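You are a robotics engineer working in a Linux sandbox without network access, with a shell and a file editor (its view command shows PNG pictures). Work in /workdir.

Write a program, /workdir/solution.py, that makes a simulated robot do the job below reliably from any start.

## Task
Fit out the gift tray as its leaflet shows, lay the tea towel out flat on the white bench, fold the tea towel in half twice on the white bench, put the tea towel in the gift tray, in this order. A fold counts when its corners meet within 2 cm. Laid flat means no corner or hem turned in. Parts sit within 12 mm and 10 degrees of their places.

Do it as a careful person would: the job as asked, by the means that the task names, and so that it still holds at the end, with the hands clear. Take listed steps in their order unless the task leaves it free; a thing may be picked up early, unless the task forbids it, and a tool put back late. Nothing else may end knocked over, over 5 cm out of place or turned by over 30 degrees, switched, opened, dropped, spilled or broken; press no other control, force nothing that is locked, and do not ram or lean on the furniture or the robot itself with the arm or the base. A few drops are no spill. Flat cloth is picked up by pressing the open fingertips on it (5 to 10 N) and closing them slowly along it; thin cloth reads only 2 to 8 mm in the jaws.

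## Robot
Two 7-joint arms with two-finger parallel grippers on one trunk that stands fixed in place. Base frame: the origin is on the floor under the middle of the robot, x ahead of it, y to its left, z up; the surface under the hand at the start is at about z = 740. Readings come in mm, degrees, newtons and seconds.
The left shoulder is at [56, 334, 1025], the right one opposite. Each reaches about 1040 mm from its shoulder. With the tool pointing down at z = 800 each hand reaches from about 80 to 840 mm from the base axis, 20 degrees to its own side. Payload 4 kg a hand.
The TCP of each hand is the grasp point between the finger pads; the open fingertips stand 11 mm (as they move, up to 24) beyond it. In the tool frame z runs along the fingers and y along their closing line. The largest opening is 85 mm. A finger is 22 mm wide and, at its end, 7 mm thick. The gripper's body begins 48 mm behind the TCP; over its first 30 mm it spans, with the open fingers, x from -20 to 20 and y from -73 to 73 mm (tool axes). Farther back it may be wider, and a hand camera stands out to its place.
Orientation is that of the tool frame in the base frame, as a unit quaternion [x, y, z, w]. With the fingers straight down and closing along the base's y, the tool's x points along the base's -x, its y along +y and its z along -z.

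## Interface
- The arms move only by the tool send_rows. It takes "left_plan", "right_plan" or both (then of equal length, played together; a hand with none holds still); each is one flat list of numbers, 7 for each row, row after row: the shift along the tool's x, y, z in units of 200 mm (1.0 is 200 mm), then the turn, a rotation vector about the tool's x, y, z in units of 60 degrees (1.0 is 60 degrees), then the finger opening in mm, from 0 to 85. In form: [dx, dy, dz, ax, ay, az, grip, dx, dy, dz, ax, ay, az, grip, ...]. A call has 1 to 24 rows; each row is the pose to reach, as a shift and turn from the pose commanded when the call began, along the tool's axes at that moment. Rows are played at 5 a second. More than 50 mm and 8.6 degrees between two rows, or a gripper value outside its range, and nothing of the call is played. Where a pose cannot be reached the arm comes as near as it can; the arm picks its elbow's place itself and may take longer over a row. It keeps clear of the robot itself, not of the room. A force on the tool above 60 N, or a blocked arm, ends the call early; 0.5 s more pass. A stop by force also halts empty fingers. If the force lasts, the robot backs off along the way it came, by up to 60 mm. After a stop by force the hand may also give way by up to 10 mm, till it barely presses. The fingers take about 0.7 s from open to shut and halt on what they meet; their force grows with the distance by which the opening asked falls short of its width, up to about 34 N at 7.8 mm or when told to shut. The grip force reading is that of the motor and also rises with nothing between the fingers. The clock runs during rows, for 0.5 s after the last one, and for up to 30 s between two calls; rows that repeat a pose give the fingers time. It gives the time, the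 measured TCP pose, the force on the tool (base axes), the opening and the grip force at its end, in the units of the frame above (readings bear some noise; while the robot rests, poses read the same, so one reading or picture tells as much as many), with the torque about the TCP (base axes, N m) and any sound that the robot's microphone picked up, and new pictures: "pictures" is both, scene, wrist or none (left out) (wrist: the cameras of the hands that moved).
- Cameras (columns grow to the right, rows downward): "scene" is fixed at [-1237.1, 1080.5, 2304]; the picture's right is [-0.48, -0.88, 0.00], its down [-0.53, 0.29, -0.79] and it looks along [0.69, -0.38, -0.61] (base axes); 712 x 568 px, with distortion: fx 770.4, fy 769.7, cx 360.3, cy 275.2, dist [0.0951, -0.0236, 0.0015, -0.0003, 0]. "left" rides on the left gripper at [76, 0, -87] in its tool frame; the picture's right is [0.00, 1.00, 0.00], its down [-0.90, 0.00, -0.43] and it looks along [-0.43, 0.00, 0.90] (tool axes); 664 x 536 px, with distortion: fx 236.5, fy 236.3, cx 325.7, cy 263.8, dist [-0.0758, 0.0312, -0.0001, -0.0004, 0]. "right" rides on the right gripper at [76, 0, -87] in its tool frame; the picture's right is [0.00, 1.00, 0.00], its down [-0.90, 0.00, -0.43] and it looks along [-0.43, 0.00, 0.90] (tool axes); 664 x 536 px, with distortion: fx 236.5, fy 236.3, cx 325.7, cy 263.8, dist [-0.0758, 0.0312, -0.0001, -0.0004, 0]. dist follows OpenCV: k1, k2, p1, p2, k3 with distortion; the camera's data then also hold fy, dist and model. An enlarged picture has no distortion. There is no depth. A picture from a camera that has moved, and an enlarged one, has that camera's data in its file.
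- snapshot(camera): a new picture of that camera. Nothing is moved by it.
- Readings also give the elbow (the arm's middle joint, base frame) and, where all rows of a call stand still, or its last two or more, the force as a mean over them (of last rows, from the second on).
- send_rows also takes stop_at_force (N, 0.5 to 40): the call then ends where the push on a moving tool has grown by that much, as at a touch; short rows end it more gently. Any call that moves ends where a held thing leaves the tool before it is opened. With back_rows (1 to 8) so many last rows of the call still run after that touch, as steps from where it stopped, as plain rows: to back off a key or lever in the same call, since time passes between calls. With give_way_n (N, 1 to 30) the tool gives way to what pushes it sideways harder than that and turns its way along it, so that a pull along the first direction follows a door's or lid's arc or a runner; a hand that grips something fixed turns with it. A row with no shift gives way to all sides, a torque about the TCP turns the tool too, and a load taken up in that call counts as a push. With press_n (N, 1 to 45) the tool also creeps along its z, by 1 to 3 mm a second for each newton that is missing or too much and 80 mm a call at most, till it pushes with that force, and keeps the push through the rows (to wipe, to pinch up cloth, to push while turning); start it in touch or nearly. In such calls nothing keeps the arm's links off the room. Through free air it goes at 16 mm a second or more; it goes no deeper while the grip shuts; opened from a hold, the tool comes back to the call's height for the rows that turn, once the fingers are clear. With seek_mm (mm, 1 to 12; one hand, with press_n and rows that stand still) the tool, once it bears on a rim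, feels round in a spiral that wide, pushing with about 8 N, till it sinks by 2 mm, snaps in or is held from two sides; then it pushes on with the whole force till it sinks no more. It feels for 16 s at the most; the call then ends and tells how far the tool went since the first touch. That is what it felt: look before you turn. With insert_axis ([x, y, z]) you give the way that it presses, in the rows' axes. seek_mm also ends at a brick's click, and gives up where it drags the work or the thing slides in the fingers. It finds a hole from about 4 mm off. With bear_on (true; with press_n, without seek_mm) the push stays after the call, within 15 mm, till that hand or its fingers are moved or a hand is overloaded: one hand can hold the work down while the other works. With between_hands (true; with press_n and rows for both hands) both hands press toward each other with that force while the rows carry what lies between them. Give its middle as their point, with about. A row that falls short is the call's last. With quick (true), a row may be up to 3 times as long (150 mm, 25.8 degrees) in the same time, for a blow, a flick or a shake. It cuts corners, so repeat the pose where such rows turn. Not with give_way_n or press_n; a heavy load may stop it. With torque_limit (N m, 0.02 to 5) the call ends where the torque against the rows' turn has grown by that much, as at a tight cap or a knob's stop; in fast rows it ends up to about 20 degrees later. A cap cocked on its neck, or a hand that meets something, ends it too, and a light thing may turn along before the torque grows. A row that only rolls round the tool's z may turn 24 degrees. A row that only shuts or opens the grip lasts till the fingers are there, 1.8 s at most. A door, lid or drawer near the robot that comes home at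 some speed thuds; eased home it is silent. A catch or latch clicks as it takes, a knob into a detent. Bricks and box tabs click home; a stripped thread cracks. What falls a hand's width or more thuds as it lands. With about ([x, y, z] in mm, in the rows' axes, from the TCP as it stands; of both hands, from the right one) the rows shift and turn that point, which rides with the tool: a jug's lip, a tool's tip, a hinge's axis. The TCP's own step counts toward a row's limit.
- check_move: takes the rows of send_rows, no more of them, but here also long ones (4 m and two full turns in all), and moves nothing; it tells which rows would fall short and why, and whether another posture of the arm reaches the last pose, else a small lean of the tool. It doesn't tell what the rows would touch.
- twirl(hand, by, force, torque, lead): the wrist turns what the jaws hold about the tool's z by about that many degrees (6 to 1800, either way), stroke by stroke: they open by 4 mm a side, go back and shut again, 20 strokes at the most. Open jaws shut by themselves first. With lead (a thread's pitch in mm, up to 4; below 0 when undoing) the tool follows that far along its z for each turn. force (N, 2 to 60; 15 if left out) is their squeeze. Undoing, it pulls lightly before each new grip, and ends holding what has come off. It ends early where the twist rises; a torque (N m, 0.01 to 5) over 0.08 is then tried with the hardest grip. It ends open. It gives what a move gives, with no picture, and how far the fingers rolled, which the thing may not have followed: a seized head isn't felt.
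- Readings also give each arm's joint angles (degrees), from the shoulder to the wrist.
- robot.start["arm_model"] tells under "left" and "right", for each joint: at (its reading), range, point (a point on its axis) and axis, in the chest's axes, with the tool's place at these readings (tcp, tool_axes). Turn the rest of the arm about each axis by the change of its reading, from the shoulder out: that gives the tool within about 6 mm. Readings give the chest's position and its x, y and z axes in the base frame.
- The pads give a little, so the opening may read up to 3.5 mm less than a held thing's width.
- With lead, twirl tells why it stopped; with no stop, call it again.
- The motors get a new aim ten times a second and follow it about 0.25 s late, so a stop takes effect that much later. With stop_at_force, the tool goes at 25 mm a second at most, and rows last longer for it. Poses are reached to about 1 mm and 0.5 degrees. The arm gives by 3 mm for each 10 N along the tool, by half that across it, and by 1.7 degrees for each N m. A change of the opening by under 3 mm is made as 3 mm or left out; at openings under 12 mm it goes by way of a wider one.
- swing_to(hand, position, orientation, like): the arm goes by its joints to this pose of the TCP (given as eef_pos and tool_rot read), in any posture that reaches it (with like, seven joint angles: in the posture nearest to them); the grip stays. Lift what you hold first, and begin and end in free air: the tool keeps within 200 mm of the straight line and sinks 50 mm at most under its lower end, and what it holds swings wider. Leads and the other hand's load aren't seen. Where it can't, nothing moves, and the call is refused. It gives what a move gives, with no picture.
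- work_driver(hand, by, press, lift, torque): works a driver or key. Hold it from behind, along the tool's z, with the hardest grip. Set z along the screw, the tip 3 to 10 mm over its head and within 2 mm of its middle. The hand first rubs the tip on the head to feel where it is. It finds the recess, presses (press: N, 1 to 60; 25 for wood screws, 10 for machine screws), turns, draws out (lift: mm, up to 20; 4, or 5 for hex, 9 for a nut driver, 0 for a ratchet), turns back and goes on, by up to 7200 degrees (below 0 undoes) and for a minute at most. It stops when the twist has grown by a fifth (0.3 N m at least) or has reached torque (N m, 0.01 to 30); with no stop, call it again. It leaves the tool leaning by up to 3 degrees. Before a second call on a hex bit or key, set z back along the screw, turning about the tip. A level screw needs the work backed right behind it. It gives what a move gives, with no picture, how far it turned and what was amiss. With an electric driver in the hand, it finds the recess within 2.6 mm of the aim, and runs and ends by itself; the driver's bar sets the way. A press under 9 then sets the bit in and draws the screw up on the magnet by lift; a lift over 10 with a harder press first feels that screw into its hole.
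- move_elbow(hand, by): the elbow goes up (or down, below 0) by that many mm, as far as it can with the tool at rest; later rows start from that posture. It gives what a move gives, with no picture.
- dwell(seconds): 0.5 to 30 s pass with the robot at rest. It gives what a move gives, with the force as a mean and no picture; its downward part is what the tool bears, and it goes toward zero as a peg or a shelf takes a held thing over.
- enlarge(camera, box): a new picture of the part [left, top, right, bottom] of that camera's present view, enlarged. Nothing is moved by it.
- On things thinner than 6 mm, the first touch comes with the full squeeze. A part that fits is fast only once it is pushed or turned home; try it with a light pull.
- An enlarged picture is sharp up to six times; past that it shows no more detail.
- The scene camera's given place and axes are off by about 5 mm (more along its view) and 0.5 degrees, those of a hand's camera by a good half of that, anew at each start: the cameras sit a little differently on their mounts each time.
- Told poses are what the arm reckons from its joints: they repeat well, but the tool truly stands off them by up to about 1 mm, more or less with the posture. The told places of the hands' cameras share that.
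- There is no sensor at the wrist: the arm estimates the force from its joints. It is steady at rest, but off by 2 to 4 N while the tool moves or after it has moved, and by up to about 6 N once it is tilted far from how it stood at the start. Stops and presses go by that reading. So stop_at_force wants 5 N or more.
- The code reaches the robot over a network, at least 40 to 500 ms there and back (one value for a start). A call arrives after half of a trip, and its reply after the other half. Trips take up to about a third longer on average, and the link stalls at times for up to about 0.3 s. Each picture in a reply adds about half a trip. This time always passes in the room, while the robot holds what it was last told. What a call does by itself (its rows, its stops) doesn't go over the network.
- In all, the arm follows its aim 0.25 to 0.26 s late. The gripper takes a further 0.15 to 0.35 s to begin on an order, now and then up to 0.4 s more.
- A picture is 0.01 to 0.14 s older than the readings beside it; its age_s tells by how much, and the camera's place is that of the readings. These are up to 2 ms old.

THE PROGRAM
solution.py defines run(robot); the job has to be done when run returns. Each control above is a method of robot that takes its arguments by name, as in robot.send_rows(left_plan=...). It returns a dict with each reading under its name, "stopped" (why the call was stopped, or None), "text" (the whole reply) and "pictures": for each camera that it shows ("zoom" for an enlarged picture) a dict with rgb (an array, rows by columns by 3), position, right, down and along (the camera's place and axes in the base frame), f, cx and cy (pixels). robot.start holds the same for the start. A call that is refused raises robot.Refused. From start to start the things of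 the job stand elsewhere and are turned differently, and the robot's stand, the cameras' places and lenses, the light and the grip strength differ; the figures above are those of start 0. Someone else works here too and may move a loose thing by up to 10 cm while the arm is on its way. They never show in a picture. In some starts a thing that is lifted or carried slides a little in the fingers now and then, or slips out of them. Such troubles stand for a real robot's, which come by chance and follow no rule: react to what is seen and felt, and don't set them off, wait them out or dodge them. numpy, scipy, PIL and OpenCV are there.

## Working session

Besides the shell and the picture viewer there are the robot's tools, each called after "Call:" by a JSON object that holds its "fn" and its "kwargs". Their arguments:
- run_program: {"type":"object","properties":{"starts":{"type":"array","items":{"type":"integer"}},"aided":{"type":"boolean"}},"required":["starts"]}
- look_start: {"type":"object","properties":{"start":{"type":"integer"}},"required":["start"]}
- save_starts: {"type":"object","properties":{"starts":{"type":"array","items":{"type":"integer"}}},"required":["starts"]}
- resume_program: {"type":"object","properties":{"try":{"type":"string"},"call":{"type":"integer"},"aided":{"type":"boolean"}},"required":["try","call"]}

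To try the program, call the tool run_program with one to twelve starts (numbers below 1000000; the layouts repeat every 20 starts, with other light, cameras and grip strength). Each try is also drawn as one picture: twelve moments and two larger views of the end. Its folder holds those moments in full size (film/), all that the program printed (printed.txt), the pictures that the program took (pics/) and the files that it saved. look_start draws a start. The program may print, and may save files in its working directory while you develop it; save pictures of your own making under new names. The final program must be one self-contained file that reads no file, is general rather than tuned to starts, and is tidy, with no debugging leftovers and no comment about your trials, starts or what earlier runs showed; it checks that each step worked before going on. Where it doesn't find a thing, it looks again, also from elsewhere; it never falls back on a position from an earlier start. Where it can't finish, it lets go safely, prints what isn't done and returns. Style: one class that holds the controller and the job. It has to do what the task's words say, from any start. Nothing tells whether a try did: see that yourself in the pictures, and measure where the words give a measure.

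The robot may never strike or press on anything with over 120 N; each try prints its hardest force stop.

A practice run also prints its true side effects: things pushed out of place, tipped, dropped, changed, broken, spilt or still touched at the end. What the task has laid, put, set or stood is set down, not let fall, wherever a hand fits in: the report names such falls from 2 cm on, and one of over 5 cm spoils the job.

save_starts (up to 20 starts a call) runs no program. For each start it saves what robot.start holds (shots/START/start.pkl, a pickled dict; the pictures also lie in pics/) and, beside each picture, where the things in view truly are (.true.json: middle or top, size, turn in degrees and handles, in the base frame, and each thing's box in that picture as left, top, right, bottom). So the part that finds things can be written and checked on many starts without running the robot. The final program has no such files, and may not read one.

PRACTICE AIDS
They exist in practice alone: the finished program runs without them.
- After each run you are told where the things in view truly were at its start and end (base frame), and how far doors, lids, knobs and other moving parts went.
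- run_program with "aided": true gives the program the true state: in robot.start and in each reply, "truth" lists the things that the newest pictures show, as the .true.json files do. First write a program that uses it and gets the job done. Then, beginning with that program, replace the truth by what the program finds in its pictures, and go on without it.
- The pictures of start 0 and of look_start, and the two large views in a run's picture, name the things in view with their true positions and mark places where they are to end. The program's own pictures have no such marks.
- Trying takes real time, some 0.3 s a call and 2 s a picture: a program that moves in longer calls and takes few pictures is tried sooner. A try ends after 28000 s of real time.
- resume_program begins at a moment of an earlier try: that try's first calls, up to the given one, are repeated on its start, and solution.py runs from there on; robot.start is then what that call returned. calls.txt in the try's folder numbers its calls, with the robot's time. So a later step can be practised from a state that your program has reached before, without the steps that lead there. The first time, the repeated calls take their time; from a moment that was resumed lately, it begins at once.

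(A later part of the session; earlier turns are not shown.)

```bash
cd /workdir/runs; for s in 052_start60 052_start61 052_start63 052_start64; do echo "== $s"; sed -n '/^END/,$p' $s/log.txt | grep -vE 'true_up|TRUED|stretch|  low ' | sed -E 's/\| ([0-9.]+) \[\[.*\]\] /| \1 /' | cut -c1-130; done
```

```text
== 052_start60
END bench t202 233 52 488.0
#98 t204 lookl [253,211] a-8 []  m4 | 0.27 [145,195,89,236,208,228]
#102   pinch l [209,328] y125 l0 z1 w3.6>3.6
#115   grab L425 w2.0
#127   grab L470 w1.2
#139 t308 lookr [240,519] a-4 ['425/3']  m8 | 0.56 [427,423,281,234,222,523]
#143   pinch r [57,56] y323 l0 z-0 w10.0>10.0
#149   pinch l [246,346] y146 l0 z-1 w3.2>3.2
      LAY -1
#160 t366 lookl [254,424] a0 ['429/0', '370/58'] n[42,63] m10 | 0.82 [393,437,219,200,470,458]
#164   pinch l [242,411] y179 l0 z-1 w2.8>2.8 r [230,72] y176 l0 z-1 w3.2>3.2
      LAY 1
#176 t409 lookl [311,429] a-0 ['408/20', '429/3'] n[8,-1] m15 | 0.99 [437,395,303,311,530,502]
      STROKE smooth l[319,440]+[7,15] r[319,56]+[0,-14]
#183 t425 lookl [311,431] a-0 ['417/11', '430/4'] n[2,-1] m15 | 1.0 [436,402,306,316,535,507]
      STROKE smooth l[325,448]+[2,9] r[322,56]+[0,-9]
#190 t441 lookl [311,430] a-0 ['417/11', '430/4'] n[1,-1] m15 | 0.98 [436,403,306,316,535,508]
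#194   pinch l [50,433] y180 l2 z-1 w4.4>4.0 r [44,92] y179 l1 z-1 w2.8>2.8
      LAY -1
#204 t483 lookl [306,426] a0 ['426/14', '412/16'] n[4,4] m15 | 0.98 [423,415,289,312,528,503]
#208   pinch l [292,427] y184 l0 z-1 w3.2>3.2 r [293,88] y180 l0 z-1 w2.8>2.8
      LAY 1
#220 t527 lookl [312,429] a0 ['408/20', '427/2'] n[4,5] m15 | 0.99 [435,388,292,311,529,489]
      STROKE smooth l[318,441]+[3,14] r[319,57]+[5,-14]
#227 t543 lookl [312,431] a0 ['415/13', '426/4'] n[-1,0] m15 | 1.0 [431,396,293,316,534,492]
      STROKE smooth l[322,447]+[0,10] r[325,55]+[0,-10]
#234 t560 lookl [312,430] a1 ['415/13', '423/5'] n[-2,1] m15 | 0.99 [431,397,292,316,534,491]
#238   pinch l [42,427] y179 l4 z-0 w3.6>3.6 r [46,88] y187 l0 z-1 w2.8>2.8
      LAY -1
#248 t602 lookl [310,428] a0 ['418/10', '412/16'] n[4,4] m15 | 0.97 [419,403,292,312,528,491]
      STROKE smooth l[25,453]+[-3,12] r[14,65]+[-3,-12]
#255 t620 lookl [309,428] a-1 ['420/10', '426/8'] n[2,2] m15 | 0.98 [431,403,295,314,535,496]
FLAT t620 foot [-22.  455.8] 0.98 middle err [[-8,9],[21,-1]]
#259   pinch l [292,247] y178 l0 z-1 w2.4>2.4 r [17,260] y178 l0 z-1 w2.4>2.4
      [div [429 -13 765] y-91 t0]
      [pink [506  18 765] y89 t0]
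      [blue [413  19 765] y-92 t0]
      [tray [428 -84 755] y-91 t0]
      [div [430 -21 765] y-93 t0]
      [pink [508   6 765] y89 t0]
      [blue [414  12 765] y-93 t0]
      [yellow [339  16 765] y88 t0]
      [tray [427 -92 755] y-93 t0]
#266 t655 lookl [331,224] a1 ['225/203', '213/215']  m8 | 0.54 [25,46,298,317,342,273]
FOLD1 juts [6,0] true lower-upper [44,-15] [25,2]
#272 t668 lookl [330,222] a2 ['224/204', '207/221']  m8 | 0.53 [24,46,294,316,339,271]
#276   pinch l [173,302] y271 l17 z2 w2.8>2.8 r [179,103] y271 l0 z-0 w2.8>2.8
WEDGE 0.076 False
#285 t703 lookl [287,228] a0 ['228/200', '211/217']  m6 | 0.45 [21,66,243,285,304,223]
RETRY true [61,-27] [20,7]
#289   pinch l [180,301] y270 l18 z2 w3.2>3.2 r [180,101] y270 l0 z-0 w2.8>2.8
WEDGE 0.034 True
#299 t742 lookl [234,234] a23 ['231/197']  m5 | 0.31 [130,169,84,110,161,189]
#299 t742 !! far from folded
#302 t747 lookl [234,235] a23 ['232/196']  m5 | 0.31 [130,169,84,110,161,189]
#306   pinch l [241,276] y105 l0 z1 w4.4>4.0
#325   grab L237 w4.0
#346   grab L325 w1.6
#358   grab L471 w1.6
#371 t909 lookr [249,495] a0 ['376/52']  m8 | 0.53 [402,369,286,248,167,493]
#375   pinch r [233,233] y215 l6 z-0 w2.4>2.4
      LAY -1
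#386 t949 lookl [255,422] a3 ['428/9', '333/95'] n[76,59] m10 | 0.79 [408,429,200,212,460,473]
#390   pinch l [204,425] y191 l0 z-1 w2.8>2.4 r [249,74] y183 l0 z-1 w0.4>0.0
#394   pinch r [245,76] y184 l0 z-1 w2.4>2.4
      LAY 1
#407 t1003 lookl [307,429] a1 ['396/32', '426/2'] n[2,3] m15 | 0.98 [433,406,300,313,533,504]
#411   pinch l [44,430] y179 l4 z1 w0.0>0.0 r [51,78] y182 l0 z0 w4.4>2.4
#415   pinch l [45,428] y180 l3 z-1 w4.0>3.6
      LAY -1
#426 t1059 lookl [292,423] a0 ['418/13', '304/124'] n[-11,8] m15 | 0.97 [415,404,297,310,519,499]
#430   pinch l [274,414] y183 l0 z-1 w2.8>2.8 r [281,80] y174 l0 z-1 w2.0>2.0
      LAY 1
#442 t1102 lookl [309,424] a-1 ['406/22', '418/10'] n[2,14] m15 | 0.97 [429,407,297,310,520,512]
      STROKE smooth l[318,444]+[2,15] r[308,61]+[5,-18]
#449 t1118 lookl [309,426] a0 ['427/2', '418/10'] n[1,7] m15 | 0.99 [428,424,304,312,530,520]
      STROKE smooth l[43,454]+[-1,9] r[43,60]+[-6,-9]
#456 t1135 lookl [311,430] a-0 ['426/2', '426/2'] n[1,1] m15 | 0.99 [433,423,309,314,535,523]
FLAT t1135 foot [-22.  455.8] 0.99 middle err [[-15,-5],[20,-3]]
#460   pinch l [317,254] y178 l0 z-1 w2.4>2.4 r [44,255] y178 l0 z-1 w2.4>2.4
#467 t1169 lookl [314,218] a-2 ['212/216', '213/215']  m7 | 0.49 [5,8,315,317,317,315]
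FOLD1 juts [-1,0] true lower-upper [-2,-6] [0,-1]
#473 t1182 lookl [312,217] a-3 ['206/222', '211/217']  m7 | 0.51 [8,9,313,310,316,307]
#477   pinch l [180,294] y266 l17 z2 w3.2>3.2 r [171,97] y267 l0 z-1 w2.8>2.8
WEDGE 0.026 True
#487 t1224 lookl [217,163] a2 ['214/214']  m2 | 0.25 [19,62,24,62,75,25]
FOLD2 t1224 [19, 62, 24, 62, 75, 25] halves [-22,59] [-4,14] sides [0,61] [18,16] size [217,163]
STOWED t1251 [15, 19, 19, 18, 5, 16] halves [-12,-15] [-3,15] sides [4,-16] [13,14] [[110,65,13],[113,50,17],[109,66,8],[97,51,12]
#505   pinch l [175,-159] y266 l0 z2 w2.0>2.0
   #506 short left [ 409. -107. 1177.] for [ 409. -107. 1222.] [ 51.  42.  -3.  20.   3. 118. -52.]
#513 t1284 lookl [159,205] a2 []  m3 | 0.18 [99,90,42,37,61,126]
#517   pinch l [234,216] y207 l0 z-0 w2.8>1.6
#533   grab L365 w1.6
#545   grab L456 w2.0
#557   grab L472 w2.0
   #568 short right [ 361.  162. 1013.] for [ 381.  189. 1049.] [  87.   68.  112.   62.   98. -117. -176.]
#570 t1445 lookr [252,494] a0 ['307/121']  m9 | 0.53 [387,395,312,227,170,505]
#574   pinch r [235,237] y219 l8 z1 w2.8>2.8
      LAY -1
#586 t1489 lookl [244,424] a0 ['382/46', '364/64'] n[101,61] m10 | 0.72 [406,396,187,173,466,412]
#590   pinch l [187,427] y191 l0 z-1 w2.8>2.8
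#606   grab L428 w6.8
#621   grab L408 w1.6
TIME UP
== 052_start61
END bench t250 180 7 484.0
#113 t253 lookl [207,204] a-9 []  m4 | 0.26 [144,170,68,222,187,205]
#117   pinch l [307,301] y96 l0 z0 w7.5>6.9
#133   grab L383 w2.1
#145   grab L480 w1.5
#156 t365 lookr [179,525] a-3 ['240/188', '148/280']  m4 | 0.36 [321,410,227,146,197,504]
#160   pinch r [112,35] y201 l16 z1 w2.1>1.5
      LAY -1
#174 t416 lookl [250,442] a0 ['423/5']  m7 | 0.56 [415,433,227,302,243,465]
#178   pinch l [47,445] y226 l14 z2 w2.4>2.4 r [232,181] y207 l0 z-1 w2.7>2.7
      LAY 1
#190 t462 lookl [310,431] a1 ['418/10', '432/6'] n[1,1] m15 | 0.99 [431,418,311,303,528,520]
      STROKE smooth l[315,466]+[1,9] r[322,72]+[1,-9]
#197 t479 lookl [310,432] a1 ['426/2', '432/6'] n[-1,1] m15 | 0.99 [430,429,313,304,531,526]
      STROKE smooth l[46,467]+[0,2] r[51,58]+[-1,-2]
#204 t496 lookl [312,434] a0 ['427/1', '433/4'] n[1,-1] m15 | 1.0 [435,429,314,311,533,533]
FLAT t496 foot [ 21.  344.1] 1.0 middle err [[-20,-1],[16,2]]
#208   pinch l [321,270] y182 l0 z-1 w2.7>2.7 r [46,261] y181 l0 z-1 w2.4>2.4
   #214 short right [290. -68. 955.] for [ 420. -340. 1024.] [ -34.   46. -100.  126.   44.   46.  -88.]
#217 t542 lookl [313,217] a-1 ['214/214', '217/211']  m8 | 0.52 [2,6,316,315,317,314]
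FOLD1 juts [-5,-10] true lower-upper [1,-6] [2,0]
#223 t556 lookl [313,216] a-1 ['214/214', '214/214']  m8 | 0.52 [1,5,311,311,312,310]
#229 t570 lookl [314,216] a-1 ['213/215', '214/214']  m8 | 0.51 [2,5,311,311,313,309]
#235 t584 lookl [314,216] a0 ['214/214', '214/214']  m8 | 0.5 [2,5,312,312,314,310]
#239   pinch l [170,273] y270 l17 z2 w5.1>4.8 r [168,79] y270 l0 z-1 w3.6>3.6
WEDGE 0.004 True
#248 t621 lookl [220,167] a-2 ['221/207']  m3 | 0.27 [9,8,6,3,9,10]
FOLD2 t621 [9, 8, 6, 3, 9, 10] halves [-4,8] [-6,6] sides [4,4] [2,2] size [220,167]
   #257 short right [ 360. -286.  975.] for [ 420. -340. 1024.] [ 34.   5.  28. 116.  -3.  61.  -4.]
STOWED t653 [136, 107, 28, 9, 131, 112] halves [-93,6] [-122,23] sides [21,-18] [-8,-1] [[109,49,1],[-13,72,58],[-5,73,62],[88,67,
#268   pinch l [189,-163] y270 l0 z2 w3.3>3.3
   #269 short left [ 370. -155. 1162.] for [ 370. -156. 1222.] [ 58.  44.   2.  18.  -1. 117. -57.]
#276 t690 lookl [156,187] a27 []  m3 | 0.15 [10,26,68,87,82,71]
#280   pinch l [108,238] y206 l8 z1 w3.6>3.6
   #305 short left [ 473.  398. 1303.] for [ 474.  414. 1303.] [ -1.   9.  14.  51.  -4. 105.  74.]
   #305 short right [ 466.  135. 1296.] for [ 471.  125. 1299.] [ 26.  29. -58.  41.  38.  86.  27.]
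#305   grab L176 w2.1
   #306 short left [ 472.  382. 1305.] for [ 473.  398. 1303.] [ -0.   8.  13.  51.  -6. 106.  74.]
   #307 short left [ 476.  572. 1299.] for [ 474.  542. 1302.] [-20.  16.  20.  42.  -9. 104.  95.]
#326   grab L454 w2.1
#341   grab L466 w2.4
#355 t870 lookr [235,496] a-4 ['123/305', '405/23']  m6 | 0.54 [405,420,283,255,522,190]
#359   pinch r [51,54] y282 l0 z-0 w3.3>2.7
#365   pinch l [215,361] y147 l0 z-1 w2.7>2.7
      LAY -1
#376 t933 lookl [231,423] a0 ['424/16', '247/181']  m9 | 0.72 [405,418,178,177,460,436]
#380   pinch l [208,430] y198 l0 z-1 w10.5>9.9 r [224,104] y174 l0 z-0 w3.9>3.9
      LAY 1
#392 t977 lookl [305,428] a-1 ['402/26', '427/3'] n[11,8] m15 | 0.94 [432,408,269,303,518,497]
#396   pinch l [48,427] y168 l17 z2 w2.4>2.4 r [46,76] y181 l0 z-1 w2.7>2.4
      LAY -1
#406 t1020 lookl [290,404] a0 ['183/245', '388/40']  m14 | 0.83 [384,357,253,217,417,458]
#410   pinch l [18,399] y201 l21 z3 w3.9>3.9
#429   grab L428 w2.1
#441   grab L458 w1.2
#453   grab L498 w2.4
#463 t1175 lookr [230,495] a-4 ['419/11']  m6 | 0.52 [416,370,264,229,195,507]
#467   pinch r [242,187] y206 l0 z-1 w2.7>2.7
      LAY -1
#479 t1224 lookl [247,428] a-1 ['415/16', '414/14'] n[69,66] m10 | 0.78 [400,426,178,207,445,465]
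#483   pinch l [37,403] y175 l20 z2 w6.3>3.6 r [16,72] y194 l0 z-0 w3.9>3.6
      LAY -1
#493 t1265 lookl [250,402] a0 ['343/85', '352/76'] n[64,75] m10 | 0.7 [385,378,151,138,369,443]
#497   pinch l [15,418] y172 l24 z4 w3.9>3.6
#516   grab L432 w2.1
#528   grab L480 w1.5
#539 t1385 lookr [237,491] a-4 ['398/30']  m8 | 0.54 [405,412,304,274,173,496]
#543   pinch r [232,220] y216 l0 z-1 w2.7>2.7
      LAY -1
#556 t1434 lookl [255,428] a0 ['424/16', '391/37'] n[71,73] m10 | 0.76 [379,430,170,206,452,437]
#560   pinch l [242,400] y178 l0 z-2 w7.2>5.7 r [227,57] y182 l0 z-0 w3.9>2.7
      LAY 1
#572 t1479 lookl [308,431] a-2 ['420/16', '430/8'] n[1,10] m15 | 0.97 [429,416,270,305,527,493]
      STROKE smooth l[336,453]+[1,8] r[320,57]+[7,-10]
#579 t1497 lookl [310,431] a-1 ['427/16', '430/8'] n[-2,1] m15 | 0.99 [429,425,279,312,534,503]
      STROKE smooth l[340,456]+[0,4] r[326,53]+[1,-4]
#586 t1515 lookl [310,432] a-1 ['429/16', '429/7'] n[-4,-1] m15 | 0.99 [429,426,280,312,535,504]
#590   pinch l [61,431] y183 l14 z1 w2.7>2.7 r [55,84] y180 l0 z-1 w3.3>2.4
      LAY -1
#601 t1560 lookl [286,408] a0 ['354/74', '405/23'] n[12,2] m15 | 0.86 [408,395,274,231,453,493]
TIME UP
== 052_start63
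END bench t192 181 153 472.0
#103 t193 lookl [197,242] a32 ['102/326']  m2 | 0.27 [140,174,64,236,178,203]
#107   pinch l [307,359] y292 l0 z-0 w3.2>3.2
#121   grab L415 w2.8
#150 t300 !! the hanging tea towel's lowest corner wasn't gripped
#162 t334 lookl [167,192] a-11 []  m1 | 0.18 [94,117,28,50,107,109]
#166   pinch l [92,175] y246 l22 z6 w10.8>4.8
#185   grab L301 w1.6
#200   grab L450 w2.0
#212   grab L477 w2.0
#225 t474 lookr [217,554] a0 ['339/89']  m6 | 0.48 [399,403,276,229,528,189]
#229   pinch r [85,57] y316 l0 z-1 w3.2>3.2
#235   pinch l [227,385] y247 l0 z-1 w4.0>2.8
      LAY -1
#250 t539 lookl [228,426] a-2 ['429/3', '211/217']  m9 | 0.75 [429,384,221,169,457,442]
#254   pinch l [219,396] y175 l0 z-1 w2.4>2.4 r [178,47] y169 l8 z-0 w3.2>2.8
      LAY 1
#266 t580 lookl [310,441] a0 ['417/11', '429/6'] n[10,-1] m15 | 0.99 [424,423,299,312,531,513]
      STROKE smooth l[320,437]+[10,10] r[322,43]+[0,-9]
#273 t596 lookl [310,443] a-1 ['430/2', '426/6'] n[-1,2] m15 | 0.99 [434,421,306,314,540,515]
      STROKE smooth l[53,441]+[0,5] r[47,39]+[-2,-5]
#280 t611 lookl [310,445] a-1 ['429/1', '432/7'] n[0,1] m15 | 0.99 [432,427,305,315,541,517]
#284   pinch l [327,415] y177 l0 z-1 w2.8>2.8 r [325,65] y180 l2 z-3 w2.8>2.8
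      LAY 1
#297 t653 lookl [306,452] a-0 ['427/1', '424/7'] n[-2,8] m15 | 0.97 [429,421,303,311,541,507]
FLAT t653 foot [ 15.  369.5] 0.97 middle err [[-20,0],[13,6]]
      STROKE bring_in_reach l[322,209]+[0,-54] r[48,197]+[0,-54]
#305 t680 lookl [308,404] a0 ['403/25', '399/29'] n[-5,8] m14 | 0.93 [406,410,305,303,523,494]
#309   pinch l [319,202] y178 l0 z-1 w2.8>2.8 r [43,193] y179 l0 z-1 w3.2>2.8
      [div [380  82 765] y-92 t0]
      [pink [455 113 765] y-90 t0]
      [blue [362 117 765] y89 t0]
      [yellow [292 119 765] y-92 t0]
      [tray [377  11 755] y-92 t0]
   #314 stopped: in row 12 (right hand): the arm was blocked (upper arm on something outside)
#317 t720 lookl [318,219] a0 ['216/212', '219/209']  m8 | 0.51 [11,23,305,315,326,294]
FOLD1 juts [-11,-9] true lower-upper [-11,-3] [-21,-5]
#321   pinch l [174,305] y269 l17 z2 w2.8>2.8 r [175,106] y269 l0 z-1 w3.2>3.2
WEDGE 0.081 False
#329 t750 lookl [293,216] a2 ['210/218', '217/211']  m6 | 0.45 [20,35,255,305,289,271]
RETRY true [16,-12] [-34,-7]
#333   pinch l [176,299] y271 l18 z2 w4.8>4.4 r [181,106] y271 l0 z-1 w4.4>4.0
WEDGE 0.010 True
#343 t791 lookl [218,173] a6 ['219/209']  m3 | 0.27 [17,49,33,16,23,40]
FOLD2 t791 [17, 49, 33, 16, 23, 40] halves [-17,5] [-10,46] sides [-3,-27] [4,14] size [218,173]
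STOWED t816 [31, 33, 22, 9, 31, 35] halves [-17,19] [0,32] sides [-10,-15] [7,-2] [[125,45,1],[108,64,20],[115,62,26],[115,30,15]]
#361   pinch l [196,-155] y271 l0 z2 w3.2>2.0
#369 t853 lookl [156,196] a-6 []  m2 | 0.18 [148,96,38,62,99,134]
#373   pinch l [203,167] y137 l0 z1 w10.8>10.0
#389   grab L367 w3.6
#404   grab L455 w2.0
#416   grab L465 w2.0
   #417 short left [ 516.  547. 1172.] for [ 546.  649. 1074.] [-175.  -41.  -88.   55.  -53.  112.  119.]
   #417 short right [ 517.  167. 1147.] for [ 541.  188. 1072.] [ 28.  41. -54.  46.  41.  80.  25.]
#417 t973 !! the tea towel was lost on the way
   #423 short right [371. 246. 917.] for [ 420. -340. 1024.] [ 48.  61. -47.  42.  39.  87.  12.]
#427 t997 lookl [173,314] a2 ['170/258']  m4 | 0.32 [217,212,169,75,176,285]
#431   pinch l [128,345] y204 l0 z-1 w4.0>4.0
#444   grab L392 w2.0
#456   grab L476 w2.0
#468 t1097 lookr [242,520] a-3 ['423/5']  m9 | 0.54 [424,398,275,231,214,508]
#472   pinch r [66,87] y324 l0 z-1 w2.8>2.8
#478   pinch l [257,377] y149 l0 z-1 w3.2>2.8
      LAY -1
#490 t1157 lookl [261,424] a0 ['431/2', '376/52'] n[33,55] m10 | 0.81 [382,432,221,211,473,446]
   #494 stopped: in row 6 (right hand): the held thing left the tool
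#495   pinch l [250,409] y180 l0 z-1 w2.4>2.4 r [236,68] y174 l1 z-1 w8.8>0.0
#499   pinch r [235,60] y174 l0 z-2 w2.4>2.4
      LAY 1
#511 t1207 lookl [309,429] a2 ['422/6', '431/4'] n[10,5] m15 | 0.98 [433,412,293,304,529,506]
      STROKE smooth l[311,461]+[9,8] r[331,63]+[5,-6]
#518 t1223 lookl [309,431] a2 ['425/3', '432/5'] n[8,-1] m15 | 0.99 [433,414,295,313,533,509]
FLAT t1223 foot [ 14.  373.4] 0.99 middle err [[-14,5],[17,-1]]
      STROKE bring_in_reach l[326,217]+[0,-74] r[53,206]+[0,-74]
#525 t1246 lookl [312,391] a0 ['396/32', '388/40'] n[4,4] m14 | 0.93 [395,403,299,310,518,485]
#529   pinch l [327,190] y182 l0 z-1 w2.8>2.4 r [55,182] y182 l0 z-1 w2.8>2.8
      [pink [455 110 765] y-90 t0]
#536 t1280 lookl [324,223] a1 ['225/203', '213/215']  m8 | 0.53 [23,39,301,314,336,279]
FOLD1 juts [-25,-7] true lower-upper [35,-17] [22,-7]
#540   pinch l [170,311] y270 l17 z2 w3.2>2.8 r [173,111] y270 l0 z-1 w8.4>8.0
WEDGE 0.014 True
#551 t1320 lookl [288,193] a1 ['275/153']  m3 | 0.33 [172,234,30,140,253,170]
#551 t1320 !! far from folded
#554 t1325 lookl [288,193] a1 ['275/153']  m3 | 0.33 [172,234,30,140,253,170]
#558   pinch l [43,266] y194 l17 z3 w4.4>3.6
#577   grab L275 w2.8
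   refused swing_to it found no way there; nothing moved
      swing True r[70,19,45,37,148,-54,-78]
TIME UP
== 052_start64
END bench t187 231 59 482.0
#98 t189 lookl [185,219] a-6 []  m2 | 0.26 [143,186,83,212,192,219]
#102   pinch l [356,318] y108 l0 z-1 w3.9>3.9
#115   grab L391 w2.4
#127   grab L484 w2.1
#138 t287 lookr [188,502] a0 ['322/106', '110/318']  m4 | 0.39 [378,420,225,209,218,520]
#142   pinch r [200,209] y208 l1 z-1 w2.7>2.7
      LAY -1
#154 t326 lookl [254,428] a7 ['433/0']  m10 | 0.78 [437,405,177,234,468,467]
#158   pinch l [182,446] y195 l15 z2 w3.9>3.3 r [244,108] y188 l0 z-1 w2.7>2.4
      LAY 1
#170 t363 lookl [307,429] a-0 ['422/6', '426/2'] n[2,19] m15 | 0.99 [430,434,311,294,529,525]
      STROKE smooth l[322,444]+[3,7] r[307,46]+[9,-11]
#177 t378 lookl [309,430] a-0 ['427/1', '426/2'] n[1,8] m15 | 1.0 [433,434,314,307,532,534]
FLAT t378 foot [  9.  376.9] 1.0 middle err [[-19,4],[19,0]]
#181   pinch l [320,245] y178 l0 z-1 w2.7>2.4 r [49,249] y178 l0 z-1 w2.7>2.7
      [div [431 -15 765] y-91 t0]
      [pink [508  15 765] y-89 t0]
      [blue [415  19 765] y89 t0]
      [yellow [339  21 765] y-91 t0]
      [tray [429 -86 755] y-91 t0]
#188 t411 lookl [313,214] a0 ['211/217', '211/217']  m8 | 0.51 [4,3,317,314,316,315]
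FOLD1 juts [-1,0] true lower-upper [-2,-1] [1,-2]
   #192 stopped: in row 3 (left hand): the held thing left the tool
#195 t425 lookl [312,216] a0 ['213/215', '210/218']  m8 | 0.51 [5,3,314,310,313,311]
#201 t437 lookl [312,216] a0 ['211/217', '208/220']  m8 | 0.51 [4,3,313,309,311,311]
#207 t449 lookl [312,216] a0 ['213/215', '208/220']  m8 | 0.51 [4,3,313,310,312,311]
#211   pinch l [171,276] y270 l17 z3 w6.3>6.0 r [172,85] y269 l0 z-1 w4.5>4.5
WEDGE 0.014 True
#222 t484 lookl [217,165] a0 ['214/214']  m4 | 0.26 [8,5,9,6,13,6]
FOLD2 t484 [8, 5, 9, 6, 13, 6] halves [-4,7] [-2,5] sides [0,7] [2,5] size [217,165]
STOWED t509 [22, 2, 29, 5, 27, 7] halves [-3,4] [-1,0] sides [-2,4] [0,0] [[113,60,1],[110,64,23],[110,64,28],[111,64,30]] 776.0
#240   pinch l [197,-148] y270 l0 z3 w2.4>2.4
   #241 short left [ 428.  -89. 1183.] for [ 429.  -88. 1222.] [ 47.  41.  -7.  20.   6. 118. -50.]
#248 t547 lookl [136,172] a20 []  m0 | 0.14 [102,108,60,65,148,49]
#252   pinch l [143,231] y218 l0 z5 w8.7>4.8
   #277 stopped: in row 14 (right hand): the held thing left the tool
#277   grab L157 w0.3
#277 t608 !! opposite corners of the tea towel weren't found
#285 t626 lookl [163,181] a14 []  m2 | 0.17 [91,103,81,96,181,44]
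#289   pinch l [172,148] y76 l0 z2 w6.9>5.1
   #311 stopped: in row 14 (right hand): the held thing left the tool
#311   grab L257 w0.0
#311 t685 !! opposite corners of the tea towel weren't found
#319 t702 lookl [134,168] a40 []  m0 | 0.12 [84,58,34,43,73,62]
#323   pinch l [191,290] y233 l0 z1 w8.1>3.9
   #345 stopped: in row 14 (right hand): the held thing left the tool
#345   grab L236 w0.0
#345 t762 !! opposite corners of the tea towel weren't found
#353 t779 lookl [139,198] a40 []  m2 | 0.15 [45,85,53,99,96,74]
#357   pinch l [125,308] y155 l0 z0 w8.4>3.6
#373   grab L393 w3.3
   refused swing_to it found no way there; nothing moved
      swing True r[70,19,44,38,150,-53,-79]
#385   grab L472 w2.1
   #396 short right [ 358.  167. 1012.] for [ 380.  196. 1049.] [  88.   68.  112.   62.   98. -117. -175.]
#398 t900 lookr [244,509] a-2 ['410/18']  m10 | 0.53 [405,385,286,240,178,512]
#402   pinch r [57,77] y327 l0 z-1 w3.3>2.7
#408   pinch l [243,353] y144 l0 z-2 w7.5>3.3
      LAY -1
#420 t955 lookl [236,423] a0 ['427/2', '340/88'] n[95,76] m10 | 0.77 [372,431,185,184,442,440]
#424   pinch l [211,411] y179 l0 z-1 w3.6>3.3 r [219,70] y180 l0 z-1 w3.3>3.3
      LAY 1
#436 t998 lookl [309,433] a-1 ['411/17', '426/8'] n[21,-8] m15 | 0.96 [421,420,287,312,523,509]
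      STROKE smooth l[318,442]+[8,15] r[320,54]+[0,-12]
#443 t1014 lookl [309,428] a-2 ['427/1', '425/7'] n[7,-4] m15 | 0.98 [417,430,302,311,526,520]
      STROKE smooth l[61,462]+[-7,5] r[40,61]+[-1,-5]
#450 t1031 lookl [310,429] a-2 ['427/1', '428/6'] n[4,-2] m15 | 0.98 [425,430,306,314,530,526]
FLAT t1031 foot [ 10. 377.] 0.98 middle err [[-19,3],[15,1]]
#454   pinch l [324,249] y177 l0 z-1 w2.7>2.7 r [45,261] y177 l0 z-1 w3.6>2.7
#461 t1065 lookl [315,219] a0 ['216/212', '211/217']  m8 | 0.49 [13,9,313,312,319,306]
FOLD1 juts [-6,0] true lower-upper [6,-2] [7,-11]
#467 t1077 lookl [315,220] a1 ['214/214', '210/218']  m8 | 0.49 [13,9,309,309,316,302]
#473 t1090 lookl [314,220] a1 ['216/212', '207/221']  m8 | 0.49 [12,9,308,309,315,302]
#479 t1102 lookl [315,218] a0 ['214/214', '208/220']  m8 | 0.5 [12,10,308,308,315,301]
#483   pinch l [176,280] y270 l17 z3 w7.2>4.8 r [177,84] y270 l0 z-1 w3.3>2.7
WEDGE 0.005 True
#494 t1139 lookl [217,165] a0 ['216/212']  m3 | 0.26 [13,12,20,27,18,23]
FOLD2 t1139 [13, 12, 20, 27, 18, 23] halves [1,12] [-7,-12] sides [-9,7] [-17,-17] size [217,165]
STOWED t1165 [2, 17, 27, 24, 24, 29] halves [16,-7] [2,-2] sides [7,-19] [-7,-14] [[100,31,20],[102,29,20],[109,43,1],[93,50,1]] 7
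#512   pinch l [194,-173] y270 l0 z3 w7.2>6.9
   #513 short left [ 426. -113. 1163.] for [ 426. -114. 1223.] [ 50.  44.  -0.  18.   1. 117. -50.]
#520 t1197 lookl [121,231] a38 []  m2 | 0.17 [15,28,73,62,54,77]
#524   pinch l [193,296] y208 l0 z-1 w10.5>6.0
   #549 stopped: in row 14 (right hand): the held thing left the tool
#550   grab L181 w0.0
#550 t1258 !! opposite corners of the tea towel weren't found
#558 t1276 lookl [124,196] a33 []  m2 | 0.14 [78,80,102,54,52,30]
#562   pinch l [132,242] y204 l0 z1 w3.9>3.6
#575   grab L393 w1.5
TIME UP
```

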